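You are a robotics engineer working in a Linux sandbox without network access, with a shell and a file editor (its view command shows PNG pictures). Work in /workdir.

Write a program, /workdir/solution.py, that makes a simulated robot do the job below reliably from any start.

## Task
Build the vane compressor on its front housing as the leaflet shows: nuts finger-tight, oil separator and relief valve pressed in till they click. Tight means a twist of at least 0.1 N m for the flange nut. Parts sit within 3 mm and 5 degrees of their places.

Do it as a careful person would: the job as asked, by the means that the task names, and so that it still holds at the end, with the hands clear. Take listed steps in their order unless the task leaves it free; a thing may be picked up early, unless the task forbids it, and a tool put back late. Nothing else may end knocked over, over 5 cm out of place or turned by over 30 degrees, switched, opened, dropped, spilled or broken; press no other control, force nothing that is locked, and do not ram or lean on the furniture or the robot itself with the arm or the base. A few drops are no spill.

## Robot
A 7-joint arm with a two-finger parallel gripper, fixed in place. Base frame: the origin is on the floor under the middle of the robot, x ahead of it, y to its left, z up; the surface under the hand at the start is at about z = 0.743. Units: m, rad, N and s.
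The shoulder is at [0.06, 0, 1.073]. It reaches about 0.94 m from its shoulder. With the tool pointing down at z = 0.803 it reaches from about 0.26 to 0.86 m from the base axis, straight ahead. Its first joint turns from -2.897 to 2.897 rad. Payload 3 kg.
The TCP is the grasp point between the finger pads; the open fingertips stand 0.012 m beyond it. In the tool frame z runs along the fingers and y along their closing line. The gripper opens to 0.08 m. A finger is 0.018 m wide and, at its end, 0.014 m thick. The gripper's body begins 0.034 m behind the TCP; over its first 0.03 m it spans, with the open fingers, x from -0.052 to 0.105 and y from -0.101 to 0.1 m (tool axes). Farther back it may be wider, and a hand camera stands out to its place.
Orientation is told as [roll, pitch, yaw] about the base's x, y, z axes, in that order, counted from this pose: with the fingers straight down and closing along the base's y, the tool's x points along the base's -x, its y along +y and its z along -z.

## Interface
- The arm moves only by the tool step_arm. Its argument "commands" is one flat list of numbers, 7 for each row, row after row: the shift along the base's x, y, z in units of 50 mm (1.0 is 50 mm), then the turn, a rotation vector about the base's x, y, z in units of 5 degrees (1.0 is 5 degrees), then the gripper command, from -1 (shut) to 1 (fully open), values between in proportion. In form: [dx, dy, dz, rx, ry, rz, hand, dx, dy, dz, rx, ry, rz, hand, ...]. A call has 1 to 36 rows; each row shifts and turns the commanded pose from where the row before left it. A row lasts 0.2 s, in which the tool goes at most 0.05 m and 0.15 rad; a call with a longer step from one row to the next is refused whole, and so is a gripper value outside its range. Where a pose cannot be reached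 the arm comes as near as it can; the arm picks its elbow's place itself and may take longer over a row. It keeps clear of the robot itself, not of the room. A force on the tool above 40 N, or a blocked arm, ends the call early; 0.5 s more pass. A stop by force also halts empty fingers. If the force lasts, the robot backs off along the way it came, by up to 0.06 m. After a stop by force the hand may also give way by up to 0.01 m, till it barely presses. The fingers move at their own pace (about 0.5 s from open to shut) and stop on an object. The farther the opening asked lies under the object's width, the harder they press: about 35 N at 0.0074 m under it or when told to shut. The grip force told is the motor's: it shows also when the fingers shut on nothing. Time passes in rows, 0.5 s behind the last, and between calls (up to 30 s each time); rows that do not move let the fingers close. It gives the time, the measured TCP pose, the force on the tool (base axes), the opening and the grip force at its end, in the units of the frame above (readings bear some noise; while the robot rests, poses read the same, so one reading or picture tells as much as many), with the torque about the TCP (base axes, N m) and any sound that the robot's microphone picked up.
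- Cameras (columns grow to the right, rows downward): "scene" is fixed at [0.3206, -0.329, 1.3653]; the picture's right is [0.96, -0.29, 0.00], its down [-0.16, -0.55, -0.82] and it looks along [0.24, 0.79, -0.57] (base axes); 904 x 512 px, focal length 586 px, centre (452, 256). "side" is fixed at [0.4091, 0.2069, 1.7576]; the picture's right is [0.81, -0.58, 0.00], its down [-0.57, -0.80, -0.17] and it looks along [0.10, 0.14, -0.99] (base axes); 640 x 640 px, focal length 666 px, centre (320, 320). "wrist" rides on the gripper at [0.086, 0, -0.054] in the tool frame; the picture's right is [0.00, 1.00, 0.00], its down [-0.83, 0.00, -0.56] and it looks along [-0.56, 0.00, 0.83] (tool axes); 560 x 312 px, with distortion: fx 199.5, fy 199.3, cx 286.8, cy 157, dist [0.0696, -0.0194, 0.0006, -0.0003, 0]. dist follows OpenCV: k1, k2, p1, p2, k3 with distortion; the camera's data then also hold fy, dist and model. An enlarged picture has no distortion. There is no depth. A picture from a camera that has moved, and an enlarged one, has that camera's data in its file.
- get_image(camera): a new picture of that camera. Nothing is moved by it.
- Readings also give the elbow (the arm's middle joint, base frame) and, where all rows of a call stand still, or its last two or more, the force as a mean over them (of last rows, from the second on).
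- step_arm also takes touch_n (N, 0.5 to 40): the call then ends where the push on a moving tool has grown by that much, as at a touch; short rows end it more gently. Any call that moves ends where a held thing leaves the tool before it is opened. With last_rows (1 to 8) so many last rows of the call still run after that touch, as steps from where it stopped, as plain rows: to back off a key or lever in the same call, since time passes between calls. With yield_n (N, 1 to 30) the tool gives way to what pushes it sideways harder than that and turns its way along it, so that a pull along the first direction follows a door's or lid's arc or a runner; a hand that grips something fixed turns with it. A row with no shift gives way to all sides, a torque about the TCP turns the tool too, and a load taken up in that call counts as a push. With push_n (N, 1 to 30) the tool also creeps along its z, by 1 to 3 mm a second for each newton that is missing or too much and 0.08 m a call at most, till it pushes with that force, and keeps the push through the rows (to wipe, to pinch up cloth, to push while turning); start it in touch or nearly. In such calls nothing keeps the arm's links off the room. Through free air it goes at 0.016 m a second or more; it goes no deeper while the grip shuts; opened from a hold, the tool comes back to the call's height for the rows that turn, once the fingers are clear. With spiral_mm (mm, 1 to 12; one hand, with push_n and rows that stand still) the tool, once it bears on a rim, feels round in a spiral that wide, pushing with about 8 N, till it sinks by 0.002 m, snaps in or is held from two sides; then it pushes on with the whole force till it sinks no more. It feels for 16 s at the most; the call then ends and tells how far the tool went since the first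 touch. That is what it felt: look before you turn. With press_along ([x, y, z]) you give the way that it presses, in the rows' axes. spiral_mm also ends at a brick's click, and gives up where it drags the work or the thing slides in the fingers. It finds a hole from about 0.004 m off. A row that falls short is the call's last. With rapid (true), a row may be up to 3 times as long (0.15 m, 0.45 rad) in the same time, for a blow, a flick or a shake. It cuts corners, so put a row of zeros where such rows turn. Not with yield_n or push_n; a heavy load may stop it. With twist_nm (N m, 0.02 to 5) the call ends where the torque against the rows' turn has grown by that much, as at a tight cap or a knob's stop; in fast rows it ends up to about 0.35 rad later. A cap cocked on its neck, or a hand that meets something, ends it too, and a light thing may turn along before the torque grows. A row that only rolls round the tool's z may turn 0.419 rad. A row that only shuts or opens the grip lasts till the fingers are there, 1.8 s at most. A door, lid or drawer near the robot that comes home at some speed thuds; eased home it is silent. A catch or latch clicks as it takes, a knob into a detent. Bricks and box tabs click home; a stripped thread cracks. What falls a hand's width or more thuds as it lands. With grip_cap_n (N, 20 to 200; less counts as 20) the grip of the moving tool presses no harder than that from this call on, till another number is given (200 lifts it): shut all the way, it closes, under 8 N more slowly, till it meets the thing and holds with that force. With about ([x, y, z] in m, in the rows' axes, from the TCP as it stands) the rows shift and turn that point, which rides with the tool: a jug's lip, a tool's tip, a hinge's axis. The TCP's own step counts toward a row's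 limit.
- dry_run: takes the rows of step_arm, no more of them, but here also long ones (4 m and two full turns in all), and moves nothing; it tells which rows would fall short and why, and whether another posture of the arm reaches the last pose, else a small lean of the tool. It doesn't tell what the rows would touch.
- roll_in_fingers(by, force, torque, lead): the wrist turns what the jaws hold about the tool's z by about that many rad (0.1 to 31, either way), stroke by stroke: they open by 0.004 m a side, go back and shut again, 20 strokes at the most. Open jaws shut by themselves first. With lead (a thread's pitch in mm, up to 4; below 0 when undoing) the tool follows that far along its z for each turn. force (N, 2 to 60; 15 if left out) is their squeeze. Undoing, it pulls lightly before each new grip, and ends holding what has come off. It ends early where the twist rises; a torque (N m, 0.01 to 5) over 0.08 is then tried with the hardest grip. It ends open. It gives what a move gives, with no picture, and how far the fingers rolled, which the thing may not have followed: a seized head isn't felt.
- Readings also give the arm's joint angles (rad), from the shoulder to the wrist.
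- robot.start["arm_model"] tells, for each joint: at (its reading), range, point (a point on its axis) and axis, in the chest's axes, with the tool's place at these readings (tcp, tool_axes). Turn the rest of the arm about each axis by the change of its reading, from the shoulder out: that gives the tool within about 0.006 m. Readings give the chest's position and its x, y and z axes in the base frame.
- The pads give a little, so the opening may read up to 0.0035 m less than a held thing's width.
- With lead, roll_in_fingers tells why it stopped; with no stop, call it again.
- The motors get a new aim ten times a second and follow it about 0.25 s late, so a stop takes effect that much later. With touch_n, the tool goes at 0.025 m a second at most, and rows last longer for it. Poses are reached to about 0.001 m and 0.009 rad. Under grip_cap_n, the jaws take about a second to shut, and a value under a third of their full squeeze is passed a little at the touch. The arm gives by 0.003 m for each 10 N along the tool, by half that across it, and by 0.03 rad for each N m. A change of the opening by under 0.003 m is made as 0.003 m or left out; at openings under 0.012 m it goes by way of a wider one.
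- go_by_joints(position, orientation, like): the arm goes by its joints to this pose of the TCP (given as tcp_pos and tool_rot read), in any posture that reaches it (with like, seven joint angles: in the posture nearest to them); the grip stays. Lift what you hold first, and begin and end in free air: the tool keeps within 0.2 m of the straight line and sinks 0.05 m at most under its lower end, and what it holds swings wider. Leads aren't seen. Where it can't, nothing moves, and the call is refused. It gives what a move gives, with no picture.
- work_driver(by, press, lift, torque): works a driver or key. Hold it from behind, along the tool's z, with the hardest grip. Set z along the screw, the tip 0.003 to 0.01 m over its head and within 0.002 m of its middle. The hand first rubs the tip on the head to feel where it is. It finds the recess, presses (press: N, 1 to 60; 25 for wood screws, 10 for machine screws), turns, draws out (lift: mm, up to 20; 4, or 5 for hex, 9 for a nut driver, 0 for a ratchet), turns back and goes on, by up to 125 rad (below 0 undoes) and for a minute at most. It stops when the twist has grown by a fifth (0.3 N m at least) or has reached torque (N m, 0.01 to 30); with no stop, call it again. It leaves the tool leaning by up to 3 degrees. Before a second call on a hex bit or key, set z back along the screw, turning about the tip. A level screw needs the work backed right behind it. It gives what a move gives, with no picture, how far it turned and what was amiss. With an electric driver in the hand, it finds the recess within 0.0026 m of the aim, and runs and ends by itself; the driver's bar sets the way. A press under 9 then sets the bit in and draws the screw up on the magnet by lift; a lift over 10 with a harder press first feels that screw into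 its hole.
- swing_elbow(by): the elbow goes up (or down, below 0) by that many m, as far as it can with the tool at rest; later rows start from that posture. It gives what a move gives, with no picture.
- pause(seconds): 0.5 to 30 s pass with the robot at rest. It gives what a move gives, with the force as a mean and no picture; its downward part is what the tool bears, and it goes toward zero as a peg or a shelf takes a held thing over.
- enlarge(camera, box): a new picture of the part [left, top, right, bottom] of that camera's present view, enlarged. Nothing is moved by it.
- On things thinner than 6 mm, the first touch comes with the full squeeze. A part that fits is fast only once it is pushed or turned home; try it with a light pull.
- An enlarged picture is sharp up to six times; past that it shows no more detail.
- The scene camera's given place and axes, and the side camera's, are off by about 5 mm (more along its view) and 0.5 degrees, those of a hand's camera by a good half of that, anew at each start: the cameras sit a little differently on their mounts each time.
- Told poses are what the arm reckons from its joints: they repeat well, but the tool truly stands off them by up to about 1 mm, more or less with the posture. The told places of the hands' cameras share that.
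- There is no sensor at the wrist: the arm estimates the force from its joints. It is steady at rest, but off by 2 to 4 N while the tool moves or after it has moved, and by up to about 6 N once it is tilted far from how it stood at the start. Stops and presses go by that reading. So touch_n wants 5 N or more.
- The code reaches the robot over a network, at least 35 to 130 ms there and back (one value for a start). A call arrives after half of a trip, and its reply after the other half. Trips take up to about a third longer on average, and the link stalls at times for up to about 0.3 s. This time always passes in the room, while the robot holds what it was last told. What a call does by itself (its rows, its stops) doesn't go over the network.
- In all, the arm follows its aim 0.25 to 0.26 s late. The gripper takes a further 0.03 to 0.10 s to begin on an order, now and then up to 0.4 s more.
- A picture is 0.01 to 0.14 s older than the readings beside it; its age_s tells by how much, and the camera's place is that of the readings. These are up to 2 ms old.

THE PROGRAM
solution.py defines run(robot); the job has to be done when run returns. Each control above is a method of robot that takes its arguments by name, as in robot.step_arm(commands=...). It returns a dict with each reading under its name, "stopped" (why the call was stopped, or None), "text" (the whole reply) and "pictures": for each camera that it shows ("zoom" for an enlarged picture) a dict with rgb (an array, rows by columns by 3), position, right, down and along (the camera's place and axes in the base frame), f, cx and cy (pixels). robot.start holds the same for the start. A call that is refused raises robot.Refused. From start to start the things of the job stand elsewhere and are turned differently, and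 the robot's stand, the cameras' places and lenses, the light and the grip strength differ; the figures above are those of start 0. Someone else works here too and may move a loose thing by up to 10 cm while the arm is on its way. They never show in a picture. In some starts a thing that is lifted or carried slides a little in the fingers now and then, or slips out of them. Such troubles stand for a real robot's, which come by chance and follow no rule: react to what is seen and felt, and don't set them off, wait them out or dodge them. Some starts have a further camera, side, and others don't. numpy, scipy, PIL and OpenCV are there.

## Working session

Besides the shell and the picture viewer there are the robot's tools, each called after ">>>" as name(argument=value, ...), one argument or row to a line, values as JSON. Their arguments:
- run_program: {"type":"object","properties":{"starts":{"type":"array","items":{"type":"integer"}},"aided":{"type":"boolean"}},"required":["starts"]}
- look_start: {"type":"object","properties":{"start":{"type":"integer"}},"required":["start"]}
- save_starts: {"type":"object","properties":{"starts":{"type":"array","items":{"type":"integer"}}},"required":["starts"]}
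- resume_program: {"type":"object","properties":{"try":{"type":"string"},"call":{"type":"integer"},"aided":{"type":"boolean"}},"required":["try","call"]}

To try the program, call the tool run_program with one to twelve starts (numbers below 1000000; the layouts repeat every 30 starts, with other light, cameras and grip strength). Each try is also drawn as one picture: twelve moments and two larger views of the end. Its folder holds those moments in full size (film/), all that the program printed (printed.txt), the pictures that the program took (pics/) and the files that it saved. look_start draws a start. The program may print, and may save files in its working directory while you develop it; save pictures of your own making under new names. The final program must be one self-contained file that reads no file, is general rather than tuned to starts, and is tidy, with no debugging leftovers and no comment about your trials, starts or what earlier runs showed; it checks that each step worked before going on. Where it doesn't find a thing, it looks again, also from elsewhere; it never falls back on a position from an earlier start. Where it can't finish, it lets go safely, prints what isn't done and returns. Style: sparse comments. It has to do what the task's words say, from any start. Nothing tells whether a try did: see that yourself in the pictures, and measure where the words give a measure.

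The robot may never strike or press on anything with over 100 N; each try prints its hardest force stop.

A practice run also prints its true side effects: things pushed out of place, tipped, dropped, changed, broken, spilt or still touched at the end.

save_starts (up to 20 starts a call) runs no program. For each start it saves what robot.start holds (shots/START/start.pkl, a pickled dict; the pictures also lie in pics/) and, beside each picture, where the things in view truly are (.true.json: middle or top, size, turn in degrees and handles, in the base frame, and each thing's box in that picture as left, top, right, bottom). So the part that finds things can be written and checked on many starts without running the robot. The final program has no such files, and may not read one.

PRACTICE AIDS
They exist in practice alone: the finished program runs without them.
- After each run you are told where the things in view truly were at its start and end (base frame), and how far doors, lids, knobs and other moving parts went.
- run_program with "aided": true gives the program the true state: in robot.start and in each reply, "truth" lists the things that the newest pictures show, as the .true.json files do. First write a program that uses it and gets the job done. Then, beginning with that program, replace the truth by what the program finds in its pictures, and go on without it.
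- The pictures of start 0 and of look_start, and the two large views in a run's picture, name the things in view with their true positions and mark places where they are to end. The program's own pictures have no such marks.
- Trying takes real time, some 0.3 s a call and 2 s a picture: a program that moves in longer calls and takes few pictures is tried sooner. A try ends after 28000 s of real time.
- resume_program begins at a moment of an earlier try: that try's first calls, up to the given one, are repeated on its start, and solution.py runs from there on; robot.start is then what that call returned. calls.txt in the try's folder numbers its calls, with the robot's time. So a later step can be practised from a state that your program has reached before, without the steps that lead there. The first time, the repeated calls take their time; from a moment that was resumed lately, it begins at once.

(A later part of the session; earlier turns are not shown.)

```bash
cd /workdir && ls -la . src dev && cat src/a_core.py src/b_parts.py
```

```text
.:
total 76
drwxr-xr-x  8 agent agent  4096 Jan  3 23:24 .
drwxr-xr-x 22 root  root   4096 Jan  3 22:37 ..
drwxr-xr-x  2 agent agent  4096 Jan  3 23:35 dev
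drwxr-xr-x  2 agent agent  4096 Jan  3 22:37 pics
drwxr-xr-x 25 agent agent  4096 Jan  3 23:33 runs
drwxr-xr-x 17 agent agent  4096 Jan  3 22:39 shots
-rw-r--r--  1 agent agent 37330 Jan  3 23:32 solution.py
drwxr-xr-x  2 agent agent  4096 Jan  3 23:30 src
drwxr-xr-x  3 agent agent  4096 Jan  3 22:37 start0

dev:
total 92
drwxr-xr-x 2 agent agent 4096 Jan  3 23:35 .
drwxr-xr-x 8 agent agent 4096 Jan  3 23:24 ..
-rw-r--r-- 1 agent agent  661 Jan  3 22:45 g1.py
-rw-r--r-- 1 agent agent 1550 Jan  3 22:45 g2.py
-rw-r--r-- 1 agent agent 2623 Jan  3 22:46 g3.py
-rw-r--r-- 1 agent agent 2013 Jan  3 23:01 g4.py
-rw-r--r-- 1 agent agent 1921 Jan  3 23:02 g5.py
-rw-r--r-- 1 agent agent 4400 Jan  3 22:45 geo.py
-rw-r--r-- 1 agent agent 3026 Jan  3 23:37 lib.py
-rw-r--r-- 1 agent agent  651 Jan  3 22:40 mont.py
-rw-r--r-- 1 agent agent  274 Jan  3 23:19 show.sh
-rw-r--r-- 1 agent agent 1872 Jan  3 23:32 survey_data.py
-rw-r--r-- 1 agent agent  360 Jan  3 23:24 t1.py
-rw-r--r-- 1 agent agent  645 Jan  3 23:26 t2.py
-rw-r--r-- 1 agent agent  591 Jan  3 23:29 t3.py
-rw-r--r-- 1 agent agent 1049 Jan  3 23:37 t4.py
-rw-r--r-- 1 agent agent  849 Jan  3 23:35 t5.py
-rw-r--r-- 1 agent agent 1834 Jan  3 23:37 t6.py
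-rw-r--r-- 1 agent agent 1695 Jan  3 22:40 x0.py
-rw-r--r-- 1 agent agent 3312 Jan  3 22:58 x1.py
-rw-r--r-- 1 agent agent 4138 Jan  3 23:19 x2.py

src:
total 56
drwxr-xr-x 2 agent agent  4096 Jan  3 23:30 .
drwxr-xr-x 8 agent agent  4096 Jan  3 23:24 ..
-rw-r--r-- 1 agent agent  1704 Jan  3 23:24 a_core.py
-rw-r--r-- 1 agent agent 12205 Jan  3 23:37 b_parts.py
-rw-r--r-- 1 agent agent 12623 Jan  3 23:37 c_vision.py
-rw-r--r-- 1 agent agent  5618 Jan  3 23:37 d_arm.py
-rw-r--r-- 1 agent agent  4322 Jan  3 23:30 e_bench.py
"""Builds the vane compressor. Lengths are in mm, poses are 4x4 matrices in the base frame."""
import itertools
from functools import cached_property

import cv2
import numpy as np
from scipy.spatial import cKDTree
from scipy.spatial.transform import Rotation

DEG = np.pi / 180
EX, EY, EZ = np.eye(3)
norm = np.linalg.norm


def unit(v):
    return v / (norm(v, axis=-1, keepdims=True) + 1e-12)


def shift(x=0.0, y=0.0, z=0.0):
    pose = np.eye(4)
    pose[:3, 3] = x, y, z
    return pose


def turn(vector):
    pose = np.eye(4)
    pose[:3, :3] = cv2.Rodrigues(np.asarray(vector, float))[0]
    return pose


def spin(angle):
    return turn(EZ * angle)


def placed(pose, point):
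    pose = pose.copy()
    pose[:3, 3] = point
    return pose


def inv(pose):
    back = np.eye(4)
    back[:3, :3] = pose[:3, :3].T
    back[:3, 3] = -pose[:3, 3] @ pose[:3, :3]
    return back


def apply(pose, points):
    return np.asarray(points) @ pose[:3, :3].T + pose[:3, 3]


def between(a, b):
    """Rotation vector that turns pose a into pose b."""
    return Rotation.from_matrix(b[:3, :3] @ a[:3, :3].T).as_rotvec()


def swing(a, b):
    """Shortest rotation vector that takes direction a to direction b."""
    axis = np.cross(a, b)
    return unit(axis) * np.arctan2(norm(axis), np.dot(a, b))


def heading(v):
    return np.arctan2(v[1], v[0])


def polar(radius, angle):
    return np.array([radius * np.cos(angle), radius * np.sin(angle), 0.0])


def wrap(angle):
    return (angle + np.pi) % (2 * np.pi) - np.pi


def ramp(x, zero, one):
    return np.clip((x - zero) / (one - zero), 0, 1)


def lattice(*axes):
    return np.stack(np.meshgrid(*axes, indexing='ij'), -1).reshape(-1, len(axes))


# ---------------------------------------------------------------- shapes

STEEL, BLACK, RED, BRASS, BLUE, PALE, WOOD, UNPAINTED = range(8)
STUDS = [polar(41, a * DEG) for a in (55, 125, 220, 320)]
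FACE_HEIGHT = 62.0
STUD_TOP = 61.4


def line_edge(a, b, step, radius=0.0, weight=1.0):
    """Edge samples as rows of point, tangent, rounding radius and weight."""
    a, b = np.array(a, float), np.array(b, float)
    n = max(1, round(norm(b - a) / step))
    points = a + (np.arange(n)[:, None] + 0.5) / n * (b - a)
    return np.hstack([points, np.tile([*unit(b - a), radius, weight], (n, 1))])


class Lathe:
    """Body of revolution; the profile lists (radius, z) from the bottom up."""

    def __init__(self, profile, paint=STEEL, at=np.eye(4), stretch=1.0, weight=1.0):
        self.r, self.z = np.array(profile, float).T
        self.paint, self.at, self.stretch, self.weight = paint, at, stretch, weight
        wide = self.r.max() * stretch
        self.corners = lattice([-wide, wide], [-wide, wide], self.z[[0, -1]])

    def distance(self, x, y, z):
        side = np.hypot(x / self.stretch, y) - np.interp(z, self.z, self.r)
        return np.maximum(side, np.maximum(self.z[0] - z, z - self.z[-1]))

    def edges(self, step):
        for r, z in zip(self.r, self.z):
            a = np.linspace(0, 2 * np.pi, max(14, int(2 * np.pi * r / step)), endpoint=False)
            c, s, o = np.cos(a), np.sin(a), np.zeros_like(a)
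            tangent = unit(np.c_[-s * self.stretch, c, o])
            yield np.c_[r * c * self.stretch, r * s, o + z, tangent, o, o + 1]
        for k in np.flatnonzero(np.diff(self.r) == 0):
            if self.stretch == 1:
                yield line_edge(EZ * self.z[k], EZ * self.z[k + 1], step, self.r[k])


class Box:
    def __init__(self, low, high, paint=STEEL, at=np.eye(4), radius=0.0, weight=1.0):
        self.half = np.subtract(high, low) / 2 - radius
        self.at = at @ shift(*np.add(low, high) / 2)
        self.paint, self.radius, self.weight = paint, radius, weight
        self.corners = lattice(*[[-1, 1]] * 3) * (self.half + radius)

    def distance(self, *xyz):
        q = [abs(v) - h for v, h in zip(xyz, self.half)]
        outside = np.sqrt(sum(np.maximum(v, 0) ** 2 for v in q))
        return outside + np.minimum(np.maximum.reduce(q), 0) - self.radius

    def edges(self, step):
        for a, b in itertools.combinations(lattice(*[[-1, 1]] * 3), 2):
            if (a != b).sum() == 1:
                yield line_edge(a * self.half, b * self.half, step, self.radius)


class Hexagon:
    def __init__(self, flats, low, high, paint=STEEL, at=np.eye(4), weight=1.0):
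        self.half, self.low, self.high = flats / 2, low, high
        self.paint, self.at, self.weight = paint, at, weight
        self.ring = [polar(self.half / np.cos(30 * DEG), k * 60 * DEG) for k in range(7)]
        self.corners = np.array([p + EZ * z for p in self.ring for z in (low, high)])

    def distance(self, x, y, z):
        side = np.maximum(abs(y), abs(y) / 2 + abs(x) * np.cos(30 * DEG)) - self.half
        return np.maximum(side, np.maximum(self.low - z, z - self.high))

    def edges(self, step):
        for a, b in zip(self.ring, self.ring[1:]):
            yield line_edge(a + EZ * self.low, a + EZ * self.high, step * 2)
            for z in (self.low, self.high):
                yield line_edge(a + EZ * z, b + EZ * z, step)


class ArcMark:
    """One of the two black ports on the housing's face."""
    paint, weight, half = BLACK, 2.0, 15.7 * DEG
    corners = lattice([26, 33], [-9, 9], [-1, 0.3])

    def __init__(self, angle):
        self.at = spin(angle)

    def distance(self, x, y, z):
        return np.maximum.reduce([abs(np.hypot(x, y) - 30) - 2.85, (abs(np.arctan2(y, x)) - self.half) * 30,
                                  z - 0.3, -1 - z])

    def edges(self, step):
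        rim = [polar(r, a * self.half) + 0.3 * EZ for r, way in ((27.15, 1), (32.85, -1))
               for a in np.linspace(-way, way, 7)]
        return [line_edge(a, b, step / 2) for a, b in zip(rim, rim[1:] + rim[:1])]


class Shape:
    """Solids less holes. fold: turns about z that look alike (0: any); two_way: either end may be up."""

    def __init__(self, name, solids, holes=(), fold=1, two_way=False):
        self.name, self.solids, self.holes = name, list(solids), list(holes)
        self.fold, self.two_way = fold, two_way
        corners = np.vstack([apply(s.at, s.corners) for s in self.solids])
        self.low, self.high = corners.min(0), corners.max(0)
        self.middle = (self.low + self.high) / 2
        self.size = (self.high - self.low).max()
        self.radius = norm(self.high - self.low) / 2
        self.aspects = {}

    @staticmethod
    def distances(bodies, points):
        return [b.distance(*np.moveaxis(apply(inv(b.at), points), -1, 0)) for b in bodies]

    def distance(self, points):
        solid = np.minimum.reduce(self.distances(self.solids, points))
        return np.maximum.reduce([solid] + [-d for d in self.distances(self.holes, points)])

    @cached_property
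    def edges(self):
        rows = []
        for body in self.solids + self.holes:
            for e in body.edges(self.size ** 0.75 / 9):
                if body.weight and not (body in self.holes and e[0, 6]):
                    rows.append(np.c_[apply(body.at, e[:, :3]), e[:, 3:6] @ body.at[:3, :3].T,
                                      e[:, 6], e[:, 7] * body.weight])
        rows = np.vstack(rows)
        return np.vstack([rows, rows[rows[:, 6] > 0] * [1, 1, 1, 1, 1, 1, -1, 1]])

    @cached_property
    def skin(self):
        """Surface samples in random order, as rows of point, normal and paint."""
        step = np.clip(self.size / 80, 0.9, 4.0)
        points = lattice(*[np.arange(a - step / 3, b + step, step) for a, b in zip(self.low, self.high)])
        points = np.vstack([c[abs(self.distance(c)) < step / 2] for c in np.array_split(points, 20)])
        normals = unit(np.column_stack([self.distance(points + e) - self.distance(points - e)
                                        for e in np.eye(3) * 0.02]))
        points -= normals * self.distance(points)[:, None]
        paints = np.array([s.paint for s in self.solids])[np.argmin(self.distances(self.solids, points), 0)]
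        return np.random.default_rng(0).permutation(np.c_[points, normals, paints])

    @cached_property
    def feelers(self):
        points = np.vstack([self.edges[:, :3], self.skin[:500, :3]] + [apply(s.at, s.corners) for s in self.solids])
        return points[abs(self.distance(points)) < 0.3]

    def nearest(self, points, limit):
        points = points[((points > self.low - limit) & (points < self.high + limit)).all(1)]
        return min(self.distance(points).min(), limit) if len(points) else limit

    def lowest(self, pose):
        return (self.feelers @ pose[2, :3]).min() + pose[2, 3]

    def hides(self, points, eye):
        """Which points this shape hides from the eye, all in its own frame."""
        rays = unit(eye - points)
        mid = ((self.middle - points) * rays).sum(1)
        half = np.sqrt(np.maximum(self.radius ** 2 - ((self.middle - points) ** 2).sum(1) + mid ** 2, 0))
        near, far = np.maximum(mid - half, 0), np.minimum(mid + half, norm(eye - points, axis=1))
        hidden = far > near
        if hidden.any():
            steps = near[hidden, None] + (far - near)[hidden, None] * np.linspace(0, 1, 28) ** 1.7
            probes = points[hidden, None] + rays[hidden, None] * steps[..., None]
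            hidden[hidden] = self.distance(probes.reshape(-1, 3)).reshape(steps.shape).min(1) < -0.12
        return hidden

    def aspect(self, eye):
        """Edge and skin samples that show from about this eye."""
        ray = eye - self.middle
        key = (*np.round(unit(ray) * 16), round(np.log(norm(ray)) * 5))
        if key not in self.aspects:
            points = outline(self.edges, eye)
            real = abs(self.distance(points)) < 0.1
            edges = self.edges[real][~self.hides(points[real], eye)]
            skin = self.skin[:700]
            skin = skin[((unit(eye - skin[:, :3]) * skin[:, 3:6]).sum(1) > 0.3) & (skin[:, 6] != UNPAINTED)]
            self.aspects[key] = edges, skin[~self.hides(skin[:, :3], eye)]
        return self.aspects[key]

    def twins(self, count=24):
        """Poses in which the shape covers itself."""
        n = self.fold or count
        poses = [spin(2 * np.pi * k / n) for k in range(n)]
        if self.two_way:
            poses += [p @ shift(z=self.high[2]) @ turn(EY * np.pi) for p in poses]
        return poses


def outline(edges, eye):
    """Moves the samples of rounded edges to where the eye sees their rim."""
    return edges[:, :3] + edges[:, 6:7] * unit(np.cross(edges[:, 3:6], eye - edges[:, :3]))


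def rod(radius, low, high, paint=STEEL, where=(0, 0), **more):
    return Lathe([(radius, low), (radius, high)], paint, shift(*where), **more)


SLEEVE_HOLES = [(0, 39.6), (0, -39.6)]
SEPARATOR_PORT, VALVE_PORT = (0, 34), (0, -35)
LEAFLET_LEAN = 27 * DEG

HOUSING = Shape(
    'front housing',
    [rod(50, -15.6, 0), rod(30, -52, -15.6, BLUE, weight=0), ArcMark(20 * DEG), ArcMark(200 * DEG),
     Box((-69.5, -64.5, -62), (69.5, 64.5, -52), BLUE, weight=0.3)]
    + [rod(3.62, 0, 46.7, UNPAINTED, p) for p in STUDS]
    + [Lathe([(4, 46.7), (4, STUD_TOP - 1), (3.2, STUD_TOP)], STEEL, shift(*p), weight=0.5) for p in STUDS]
    + [rod(7, -52, -46, STEEL, p, weight=0) for p in lattice([-59, 59], [-54, 54])],
    [rod(12.15, -15.5, 0.01)])
BEARING = Shape(
    'needle bearing', [Lathe([(11.1, 0), (12, 0.9), (12, 14.6), (11.1, 15.5)])],
    [Lathe([(8.95, -0.01), (8.25, 0.7), (8.25, 14.8), (8.95, 15.51)])], fold=0, two_way=True)
CYLINDER = Shape(
    'oval cylinder', [rod(49.9, 0, 40)],
    [rod(28, -0.01, 40.01, stretch=1.25)] + [rod(4.5, -0.01, 40.01, where=p) for p in STUDS]
    + [rod(6.85, -0.01, 40.01, where=p) for p in SLEEVE_HOLES], two_way=True)
ROTOR = Shape(
    'slotted rotor',
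    [rod(7, 0, 14, BLACK), rod(8, 14, 38), rod(27.4, 38, 77.5), Lathe([(8, 77.5), (8, 102.2), (6.2, 104)])],
    [Box((8, 5.7, 37.99), (30, 10.3, 77.51), at=spin(k * 72 * DEG), weight=2) for k in range(5)], fold=5)
VANE = Shape('vane', [Box((-8, -2, 0), (8, 2, 39.4), BLACK, radius=0.9)], fold=2, two_way=True)
SLEEVE = Shape(
    'valve sleeve', [Lathe([(5.5, 0), (6.5, 1), (6.5, 38.4), (5.5, 39.4)], BRASS)],
    [rod(4.75, -0.01, 39.41)], fold=0, two_way=True)
PLATE = Shape(
    'end plate', [rod(50, 0, 14), rod(18, 14, 25.5)],
    [rod(12.25, 10, 25.51), rod(9, -0.01, 10.01, weight=0), rod(5.8, -0.01, 14.01, where=SEPARATOR_PORT),
     rod(4.25, -0.01, 14.01, where=VALVE_PORT)] + [rod(4.5, -0.01, 14.01, where=p) for p in STUDS])
NUT = Shape('flange nut', [rod(8.5, 0, 2.3), Hexagon(12.9, 2.3, 18)], [rod(4.4, -0.01, 18.01)], fold=6)
VALVE = Shape(
    'relief valve',
    [rod(4, 0, 8, UNPAINTED), Hexagon(14, 8, 18, UNPAINTED, weight=0.5), Lathe([(7, 18), (7, 36.5), (5.5, 38)], RED)],
    fold=6)
SEPARATOR = Shape(
    'oil separator',
    [rod(5.5, 0, 8, UNPAINTED), rod(11, 8, 16, BLACK), rod(11, 16, 23, UNPAINTED),
     Lathe([(11, 23), (11, 41.5), (8.5, 44)], BLACK)], fold=0)
TRAY = Shape(
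    'tray', [Box((-83, -73, 0), (113, 74, 18), PALE), rod(17, 18, 41, BLACK, (67.6, 31.5))],
    [rod(7, 5, 18.01, where=p) for p in ((-7.2, 8.3), (-7.6, 52.4))])
LEAFLET = Shape('leaflet', [Box((-210, 0, 0), (210, 3, 297), PALE, turn(-EX * LEAFLET_LEAN))])

FINGERTIP = 12.5
FINGER = Shape('finger', [
    Box((-8.8, 0, -5.5), (8.8, 14.2, FINGERTIP)), Box((-10.5, 4, -36), (10.5, 26, -23)),
    Box((-10, -7, -21), (10, 0, 0), at=shift(0, 14.2, -5.5) @ turn(EX * 34 * DEG))])
HAND = Shape('hand', [
    Box((-21, -101, -62), (21, 101, -34), radius=4), Box((-32, -103, -104), (32, 103, -62), radius=10),
    Box((-52, -23, -95), (-25, 23, -40)), Box((-32, -95, -150), (32, 0, -104)), rod(50, -270, -104),
    Box((-13, -14, -13), (13, 14, 13), at=shift(87, 0, -58) @ turn(-EY * 34 * DEG)),
    Box((-70, -7, -8), (0, 7, 8), at=shift(87, 0, -60) @ turn(-EY * 28 * DEG))])


def fingers(tool, gap):
    return [(FINGER, tool @ spin(side) @ shift(y=gap / 2)) for side in (0, np.pi)]
```

```bash
cd /workdir && cat src/c_vision.py src/d_arm.py src/e_bench.py
```

```text
# ---------------------------------------------------------------- vision

RESTING = np.array([30, 30, 0.05, 1e-3, 1e-3, 1.0])
LOOSE = np.array([30, 30, 8, 0.3, 0.3, 1.0])
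BINS = 8
BEECH = np.array([160.0, 122, 76])


class Camera:
    """What sets a camera apart: mount corrects its told pose, gain its colours."""

    def __init__(self, picture):
        self.mount = np.eye(4)
        pixels = np.asarray(picture['rgb'], float).reshape(-1, 3)
        wood = pixels[(pixels[:, 0] > 1.4 * pixels[:, 2]) & (pixels[:, 1] > 40)]
        self.gain = BEECH / np.median(wood, axis=0) if len(wood) > 2000 else np.ones(3)


class View:
    """One undistorted picture; screens are (shape, pose) pairs that stand in its way."""

    def __init__(self, picture, camera, screens=()):
        self.camera = camera
        self.rgb = (picture['rgb'] * camera.gain).astype(np.float32)
        self.told = shift(*np.array(picture['position']) * 1000)
        axes = np.column_stack([picture[k] for k in ('right', 'down', 'along')])
        self.told[:3, :3] = Rotation.from_matrix(axes).as_matrix()
        self.f, self.centre = picture['f'], np.array([picture['cx'], picture['cy']]) - 0.5
        self.extent = np.array(self.rgb.shape[1::-1])
        self.screens = list(screens)
        self.layer_cache = {}

    @property
    def pose(self):
        return self.told @ self.camera.mount

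    @property
    def eye(self):
        return self.pose[:3, 3]

    def project(self, points):
        q = apply(inv(self.pose), points)
        return q[..., :2] / np.maximum(q[..., 2:], 1) * self.f + self.centre

    def shows(self, pixels, margin=2):
        return ((pixels > margin) & (pixels < self.extent - 1 - margin)).all(-1)

    def at_height(self, pixel, z):
        ray = self.pose[:3, :3] @ np.append((pixel - self.centre) / self.f, 1)
        return self.eye + ray * (z - self.eye[2]) / min(ray[2], -1e-3)

    def pixel_size(self, point):
        return max(apply(inv(self.pose), point)[2], 1) / self.f

    @cached_property
    def gradients(self):
        return structure(self.rgb, 0.8)

    @cached_property
    def paints(self):
        return paint_maps(cv2.GaussianBlur(self.rgb, (0, 0), 0.7))

    def layers(self, level):
        """Edge maps by direction, then paint maps, of the picture shrunk by sqrt(2) ** level."""
        if level not in self.layer_cache:
            scale = 2 ** (-level / 2)
            rgb = cv2.resize(self.rgb, None, fx=scale, fy=scale, interpolation=cv2.INTER_AREA)
            tensor = structure(rgb, 0.5)
            maps = np.array([edge_strength(tensor, polar(1, np.pi * k / BINS)) for k in range(BINS)], np.float32)
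            maps = np.array([cv2.GaussianBlur(m / (m + 5), (0, 0), 0.6) for m in maps])
            maps -= 0.5 * np.roll(maps, BINS // 2, 0)
            self.layer_cache[level] = np.concatenate([maps, paint_maps(rgb)])
        return self.layer_cache[level]

    def features(self, shape, pose, screens=None):
        """Edge and skin samples of a shape that this view can see, in the shape's frame."""
        eye = apply(inv(pose), self.eye)
        edges, skin = shape.aspect(eye)
        rays = unit(skin[:, :3] - eye)
        mirrored = rays - 2 * skin[:, 3:6] * (rays * skin[:, 3:6]).sum(1, keepdims=True)
        # Steel looks grey only where it mirrors the ceiling.
        skin = skin[(skin[:, 6] != STEEL) | (mirrored @ pose[2, :3] > 0.2)]
        if screens is not None:
            points = apply(pose, np.vstack([outline(edges, eye), skin[:, :3]]))
            points += unit(self.eye - points) * 1.5
            seen = self.shows(self.project(points))
            for other, where in self.screens + list(screens):
                seen[seen] = ~other.hides(apply(inv(where), points[seen]), apply(inv(where), self.eye))
            edges, skin = edges[seen[:len(edges)]], skin[seen[len(edges):]]
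        return edges, skin

    def trace(self, edges, pose):
        """Points, pixels and pixel normals of edge samples."""
        points = apply(pose, outline(edges, apply(inv(pose), self.eye)))
        pixels = self.project(points)
        along = unit(self.project(points + 0.1 * edges[:, 3:6] @ pose[:3, :3].T) - pixels)
        return points, pixels, along[:, ::-1] * [1, -1]

    def probe(self, pixels, normals, spread):
        """Offset to the picture's edges near each pixel, and how well they agree with it."""
        steps = np.arange(-np.ceil(5 * spread) - 1, np.ceil(5 * spread) + 2) / 2
        at = (pixels[:, None] + normals[:, None] * steps[:, None]).astype(np.float32)
        tensor = cv2.remap(self.gradients, at[..., 0], at[..., 1], cv2.INTER_CUBIC)
        g = edge_strength(tensor, normals[:, None])
        left, mid, right = g[:, :-2], g[:, 1:-1], g[:, 2:]
        offset = steps[1:-1] + np.clip(0.25 * (right - left) / np.maximum(2 * mid - left - right, 1e-3), -1, 1)
        weight = (mid > left) * (mid >= right) * mid ** 2 / (mid ** 2 + 9) * np.exp(-0.5 * (offset / spread) ** 2)
        pull = weight ** 2 * np.sqrt(mid)
        return (pull * offset).sum(1) / (pull.sum(1) + 1e-9), weight.max(1)


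def structure(rgb, blur):
    image = cv2.GaussianBlur(np.sqrt(rgb + 6) * 16, (0, 0), blur)
    gx, gy = (cv2.Scharr(image, -1, *d, scale=1 / 32) for d in ((1, 0), (0, 1)))
    return np.dstack([(gx * gx).sum(2), (gx * gy).sum(2), (gy * gy).sum(2)])


def edge_strength(tensor, normal):
    xx, xy, yy = np.moveaxis(tensor, -1, 0)
    across = xx * normal[..., 0] ** 2 + 2 * xy * normal[..., 0] * normal[..., 1] + yy * normal[..., 1] ** 2
    return np.sqrt(np.maximum(across - 3 * abs(xx + yy - across), 0))


def paint_maps(rgb):
    r, g, b = np.moveaxis(np.log(rgb + 6), -1, 0)
    value, warm, red = rgb.max(2), r - b, r - g
    grey = ramp(warm, 0.55, 0.35) * ramp(warm, -0.7, -0.45)
    return np.array([
        grey * ramp(value, 30, 50),
        ramp(value, 75, 50) * ramp(abs(warm), 0.8, 0.5),
        ramp(red, 0.7, 1.0) * ramp(g - b, 0.7, 0.4),
        ramp(g - b, 0.7, 0.95) * ramp(red, -0.1, 0.05),
        ramp(warm, -0.5, -0.9),
        grey * ramp(value, 60, 90),
        ramp(warm, 0.35, 0.5) * ramp(g - b, 0.95, 0.8) * ramp(red, 0.6, 0.5) * ramp(red, 0.08, 0.16)
        * ramp(value, 35, 50)], np.float32)


def refine(shape, pose, views, slack=RESTING, frame=np.eye(4), screens=(), spread=1.5, camera=None):
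    """Draws the shape onto the pictures' edges. slack: how far it may shift and turn, in the axes of frame."""
    axes = frame[:3, :3]
    prior = 1 / np.r_[slack, [3, 3, 4, 0.01, 0.01, 0.01]] ** 2
    moved = np.zeros(12)
    for k, width in enumerate(np.r_[np.geomspace(spread, 0.25, 9), 0.2, 0.2]):
        if k % 4 == 0:
            samples = [view.features(shape, pose, screens)[0] for view in views]
        pivot = apply(pose, shape.middle)
        normal, rhs = np.diag(prior), -prior * moved
        for view, edges in zip(views, samples):
            if len(edges) < 5:
                continue
            points, pixels, normals = view.trace(edges, pose)
            sigma = np.clip(width / view.pixel_size(pivot), 0.8, 16)
            offset, weight = view.probe(pixels, normals, sigma)
            q = apply(inv(view.pose), points)
            in_camera = np.c_[normals, -(normals * q[:, :2]).sum(1) / q[:, 2]] * view.f / q[:, 2:]
            in_base = in_camera @ view.pose[:3, :3].T
            jacobian = np.c_[in_base @ axes, np.cross(points - pivot, in_base) @ axes,
                             np.c_[-in_camera, np.cross(in_camera, q)] * (camera is not None)]
            weight = weight * edges[:, 7] / sigma ** 2
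            normal += jacobian.T @ (jacobian * weight[:, None])
            rhs += jacobian.T @ (offset * weight)
        step = np.linalg.solve(normal, rhs)
        moved += step
        pose = shift(*pivot + axes @ step[:3]) @ turn(axes @ step[3:6]) @ shift(*-pivot) @ pose
        if camera:
            camera.mount = camera.mount @ shift(*step[6:9]) @ turn(step[9:])
    return pose


def evidence(shape, pose, views, screens=()):
    """Shares of the shape's edges and paint that the pictures confirm, and the share of it in sight."""
    sums = np.zeros(5)
    for view in views:
        edges, skin = view.features(shape, pose, screens)
        sums[4] += view.features(shape, pose)[0][:, 7].sum()
        if len(edges):
            _, pixels, normals = view.trace(edges, pose)
            spread = np.clip(0.22 / view.pixel_size(apply(pose, shape.middle)), 0.8, 8)
            sums[:2] += view.probe(pixels, normals, spread)[1] @ edges[:, 7], edges[:, 7].sum()
        u, v = np.round(view.project(apply(pose, skin[:, :3]))).astype(int).T
        sums[2:4] += view.paints[skin[:, 6].astype(int), v, u].sum(), len(skin)
    return sums[0] / (sums[1] + 3), sums[2] / (sums[3] + 0.5), sums[1] / (sums[4] + 1)


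def match(shape, pose, views, screens=()):
    edges, paint, _ = evidence(shape, pose, views, screens)
    return edges * (0.3 + 0.7 * ramp(paint, 0.1, 0.6))


def scan(shape, view, stances, around, reach, keep=4):
    """Slides the shape, in each stance (a pose over the origin), across the picture; best poses first."""
    height = np.mean([apply(s, shape.middle)[2] for s in stances])
    middle = view.at_height(view.extent / 2, height)
    wanted = np.clip(shape.size / 45, 0.55, 6.0)
    level = max(0, round(2 * np.log2(wanted / view.pixel_size(middle))))
    scale = 2 ** (-level / 2)
    half = int(np.clip(0.05 * view.f * scale, 5, 16))
    pad = 2 * half + 1
    layers = np.pad(view.layers(level), ((0, 0), (pad, pad), (pad, pad)))
    _, rows, columns = layers.shape
    slides = lattice(*[np.arange(-half, half + 1)] * 2)
    offsets = slides @ [1, columns]
    main_paint = BINS + np.bincount(shape.skin[:, 6].astype(int))[:UNPAINTED].argmax()
    found = []
    for pixel in lattice(*[np.arange(half, n * scale + half, pad) / scale for n in view.extent]):
        spot = view.at_height(pixel, height)
        size = view.pixel_size(spot) / scale
        if norm(spot[:2] - around[:2]) > reach + 2 * half * size:
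            continue
        u, v = (pixel * scale).astype(int) + pad
        r = int(half + 0.5 * shape.size / size)
        if layers[main_paint, max(v - r, 0):v + r, max(u - r, 0):u + r].sum() < 0.03 * (shape.size / size) ** 2:
            continue
        best = []
        for stance in stances:
            centre = apply(stance, shape.middle)
            pose = shift(*view.at_height(pixel, centre[2]) - centre) @ stance
            edges, skin = view.features(shape, pose)
            edges, skin = edges[::len(edges) // 130 + 1], skin[:30]
            _, pixels, normals = view.trace(edges, pose)
            layer = np.r_[np.round(heading(normals.T) / np.pi * BINS) % BINS, BINS + skin[:, 6]]
            pixels = np.vstack([pixels, view.project(apply(pose, skin[:, :3]))])
            cells = np.clip(np.round((pixels + 0.5) * scale - 0.5) + pad, half, [columns - half - 1, rows - half - 1])
            index = (layer * rows * columns + cells @ [1, columns]).astype(int)
            weights = np.r_[edges[:, 7] / (edges[:, 7].sum() + 1), np.full(len(skin), 0.3 / (len(skin) + 1))]
            scores = weights.astype(np.float32) @ layers.take(index[:, None] + offsets)
            k = scores.argmax()
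            spot = view.at_height(pixel + slides[k] / scale, centre[2])
            if norm(spot[:2] - around[:2]) < reach:
                best.append((scores[k], spot, shift(*spot - centre) @ stance))
        found += sorted(best, key=lambda c: -c[0])[:6]
    chosen = []
    for score, spot, pose in sorted(found, key=lambda c: -c[0]):
        if len(chosen) < keep and score > 0.22 and all(
                norm(spot - s) > 0.3 * shape.size or norm(between(pose, p)) > 0.6 for s, p in chosen):
            chosen.append((spot, pose))
    return [pose for _, pose in chosen]


def headings(shape, stance, fold=1):
    """The stance at every heading that looks different."""
    span = np.ptp(apply(stance, shape.skin[:300, :3])[:, :2], axis=0).max()
    count = int(np.ceil(min(60, span * 1.5) / fold)) if fold else 1
    return [spin(2 * np.pi * k / count / max(fold, 1)) @ stance for k in range(count)]


def upright(shape, z):
    return headings(shape, shift(z=z), shape.fold)


def detect(shape, view, stances, around, reach, slack=RESTING, screens=(), keep=4):
    """Scored poses of the shape in one picture, best first."""
    poses = [refine(shape, p, [view], slack, screens=screens, spread=max(1.0, shape.size / 35))
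             for p in scan(shape, view, stances, around, reach, keep)]
    return sorted(((match(shape, p, [view], screens), p) for p in poses), key=lambda c: -c[0])


# ---------------------------------------------------------------- arm

DOWN = np.diag([-1.0, 1, -1, 1])
SHOULDER = np.array([60.0, 0, 1073])
WRIST_CAMERA = np.array([[0, -0.827, -0.562, 85], [1, 0, 0, 0], [0, -0.562, 0.827, -55], [0, 0, 0, 1]])
MID_TWIST, TWIST_RANGE = 0.8, 2.7


class Setback(Exception):
    """A step went wrong and may be tried again."""


class Slipped(Setback):
    pass


def tool_pose(point, yaw, lean=np.zeros(3)):
    return shift(*point) @ turn(lean) @ spin(yaw) @ DOWN


def posture(tool):
    """The tool's lean, the arm's azimuth and the wrist's twist against it."""
    lean = swing(-EZ, tool[:3, 2])
    azimuth = heading(apply(tool, -207 * EZ) - SHOULDER)
    yaw = heading(-(turn(-lean) @ tool)[:3, 0])
    return lean, azimuth, wrap(yaw - azimuth - MID_TWIST) + MID_TWIST


def strain(tool):
    """0 where the arm is at ease, over 1 where it cannot hold the pose."""
    lean, azimuth, twist = posture(tool)
    wrist = apply(tool, -207 * EZ) - apply(turn(lean), polar(88, azimuth)) - SHOULDER
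    sideways = abs(lean @ polar(1, azimuth))
    return max(0, (norm(wrist) - 674) / 40, (260 - norm(wrist[:2])) / 80,
               (abs(twist - MID_TWIST) + 0.5 * sideways - TWIST_RANGE) / 0.3 + 1)


def glide(a, b, step, turn_step=0.13, eased=True):
    """Poses from a to b, turning the wrist the way that its joint allows."""
    (lean_a, *yaw_a), (lean_b, *yaw_b) = posture(a), posture(b)
    yaw_a, yaw_b = sum(yaw_a), sum(yaw_b)
    need = max(norm(b[:3, 3] - a[:3, 3]) / step, (abs(yaw_b - yaw_a) + norm(lean_b - lean_a)) / turn_step)
    speeds = np.ones(max(1, int(np.ceil(need))))
    if eased and need > 0.6:
        speeds = np.r_[0.4, speeds, 0.3]
    return [tool_pose(a[:3, 3] + s * (b[:3, 3] - a[:3, 3]), yaw_a + s * (yaw_b - yaw_a),
                      lean_a + s * (lean_b - lean_a)) for s in np.cumsum(speeds) / speeds.sum()]


class Arm:
    def __init__(self, robot):
        self.robot, self.reading = robot, robot.start
        self.aim, self.opening = self.pose, self.gap
        self.camera = None
        self.heard = ''

    @property
    def pose(self):
        rotation = Rotation.from_euler('xyz', self.reading['tool_rot']).as_rotvec()
        return shift(*np.array(self.reading['tcp_pos']) * 1000) @ turn(rotation) @ DOWN

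    @property
    def gap(self):
        return self.reading['finger_gap'] * 1000

    @property
    def force(self):
        return np.array(self.reading['ft_force'])

    def rows(self, start, poses):
        hand = float(np.clip(self.opening / 40 - 1, -1, 1))
        return [float(v) for a, b in zip([start] + poses, poses)
                for v in (*(b[:3, 3] - a[:3, 3]) / 50, *between(a, b) / (5 * DEG), hand)]

    def can_follow(self, poses):
        poses = poses[::-max(3, len(poses) // 30 + 1)][::-1]
        try:
            return 'fall short' not in self.robot.dry_run(commands=self.rows(self.aim, poses))['text']
        except self.robot.Refused:
            return False

    def take(self, reading):
        self.reading = reading
        self.heard += str(reading.get('heard') or '')

    def follow(self, poses, **options):
        """Runs one row for each pose; True if a touch ended it."""
        for k in range(0, len(poses), 36):
            start, batch = self.aim, poses[k:k + 36]
            self.take(self.robot.step_arm(commands=self.rows(start, batch), **options))
            self.aim = batch[-1]
            why = self.reading['stopped']
            if not why:
                continue
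            if 'as was asked' in why:
                way = unit(self.aim[:3, 3] - start[:3, 3])
                self.aim = shift(*way * (way @ (self.pose[:3, 3] - self.aim[:3, 3]))) @ self.aim
                return True
            self.aim = self.pose
            raise (Slipped if 'left the tool' in why else Setback)(why)
        return False

    def move(self, goal, step=40, **options):
        return self.follow(glide(self.aim, goal, step, eased=not options), **options)

    def nudge(self, vector, step=15, **options):
        return self.move(shift(*vector) @ self.aim, step, **options)

    def settle(self, goal, point=np.zeros(3), tolerance=0.6, tries=4):
        """Steers till a point that rides with the tool is where the goal pose has it."""
        self.follow(glide(self.aim, goal, 12) + [goal])
        for k in range(tries):
            miss, twist = apply(goal, point) - apply(self.pose, point), between(self.pose, goal)
            twist *= norm(twist) > 0.009
            if norm(miss * [1, 1, 0.6]) < tolerance + 0.06 * k and not twist.any():
                break
            miss -= np.cross(twist, goal[:3, :3] @ point)
            self.aim = placed(turn(-0.8 * twist) @ self.aim, self.aim[:3, 3] - 0.75 * miss)
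            self.follow([goal] * 2)

    def grip(self, opening):
        self.opening = opening
        self.follow([self.aim])

    def look(self, point, radius):
        """A wrist picture of the ball round a point."""
        q = apply(inv(self.pose @ WRIST_CAMERA), point)
        ray = q[:2] / max(q[2], 20)
        spread = min(ray @ ray, 2)
        centre = ray * 199.5 * (1 + 0.07 * spread - 0.02 * spread ** 2) + [287, 157]
        half = np.clip(radius / max(q[2], 20) * 210, 26, 156) * np.array([560 / 312, 1])
        centre = np.clip(centre, half, [560, 312] - half)
        box = [int(round(v)) for v in (*centre - half, *centre + half)]
        picture = self.robot.enlarge(camera='wrist', box=box)['pictures']['zoom']
        self.camera = self.camera or Camera(picture)
        return View(picture, self.camera, fingers(self.pose, self.gap))


# ---------------------------------------------------------------- bench

AMPLE = 10.0


class Thing:
    def __init__(self, shape, pose, loose=True):
        self.shape, self.pose, self.loose = shape, pose, loose
        self.lost = False

    @property
    def centre(self):
        return apply(self.pose, self.shape.middle)


def spacing(a, pose_a, b, pose_b, limit=AMPLE):
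    if norm(apply(pose_a, a.middle) - apply(pose_b, b.middle)) > a.radius + b.radius + limit:
        return limit
    relative = inv(pose_b) @ pose_a
    return a.nearest(apply(inv(relative), b.feelers), b.nearest(apply(relative, a.feelers), limit))


class Bench:
    """What is known to stand where."""

    def __init__(self):
        self.table = 743.0
        self.things = []
        self.clutter = np.zeros((0, 3))

    def add(self, shape, pose, loose=True):
        self.things.append(Thing(shape, pose, loose))
        return self.things[-1]

    def others(self, *skip):
        return [(t.shape, t.pose) for t in self.things if t not in skip and not t.lost]

    def room(self, shape, pose, skip=(), limit=AMPLE):
        room = min(shape.lowest(pose) - self.table, limit)
        for other, where in self.others(*skip):
            if room > 0:
                room = spacing(shape, pose, other, where, room)
        return shape.nearest(apply(inv(pose), self.clutter), room) if room > 0 else room

    def hand_room(self, tool, gap, skip=()):
        """Least free space round the hand; its body has to keep 3 mm more than its fingers."""
        room = self.room(HAND, tool, skip, AMPLE + 3) - 3
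        for shape, pose in fingers(tool, gap):
            if room > 0:
                room = self.room(shape, pose, skip, room)
        return room

    def routes(self, start, goal, gap, held=None, grasp=None):
        """Free paths over everything on the table, as lists of poses."""
        def lowest(tool):
            bodies = [(HAND, tool)] + fingers(tool, gap) + ([(held.shape, tool @ inv(grasp))] if held else [])
            return min(shape.lowest(pose) for shape, pose in bodies)

        def room(tool):
            space = self.hand_room(tool, gap, [held])
            return self.room(held.shape, tool @ inv(grasp), [held], space) if held else space

        far = norm(goal[:2, 3] - start[:2, 3]) > 60
        hang = max(p[2, 3] - lowest(p) for p in [start] + glide(start, goal, 200, 0.3))
        base = max(start[2, 3], goal[2, 3], self.table + hang + 135 if far else 0)
        need = min(AMPLE, room(goal), max(room(start), 3)) - 1.5
        most = max(1, strain(start), strain(goal)) + 0.1
        step = 30 if held else 45
        for rise, pull in [(0, 0), (25, 0), (50, 0), (25, 70), (90, 0), (70, 140), (150, 70)]:
            corners = [placed(p, [*p[:2, 3], base + rise]) for p in (start, goal)]
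            if pull:
                corners[1:1] = [shift(*polar(-pull, heading(p[:3, 3]))) @ p for p in corners]
            legs = [(a, b) for a, b in zip([start] + corners, corners + [goal]) if not np.allclose(a, b, atol=1e-3)]
            checked = [p for a, b in legs if a is not start for p in glide(a, b, 22, 0.2, False)]
            if all(strain(p) < most and room(p) > need for p in checked):
                yield [p for a, b in legs for p in glide(a, b, step)] + [goal]

    def viewpoints(self, point, distance, yaw, skip=()):
        """Tool poses that show a point to the wrist camera, those near a wanted yaw first."""
        outward = -polar(1, heading(point - SHOULDER) + np.pi / 2)
        target = apply(WRIST_CAMERA, distance * unit(np.array([0, -0.25, 1])))
        options = []
        for swerve, lean, back in itertools.product(np.arange(-6, 6) * 30 * DEG, (0, 0.15, 0.3, 0.5), (0, 40, 90)):
            tool = tool_pose(point, yaw + swerve, outward * lean) @ shift(*-target - back * EZ)
            if strain(tool) < 0.9:
                options.append((abs(swerve) + 2 * lean + back / 60, tool))
        for _, tool in sorted(options, key=lambda o: o[0]):
            eye = apply(tool, WRIST_CAMERA[:3, 3])
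            spot = (point + 12 * unit(eye - point))[None]
            if self.hand_room(tool, 80) >= AMPLE and not any(
                    shape.hides(apply(inv(pose), spot), apply(inv(pose), eye))[0] for shape, pose in self.others(*skip)):
                yield tool
```

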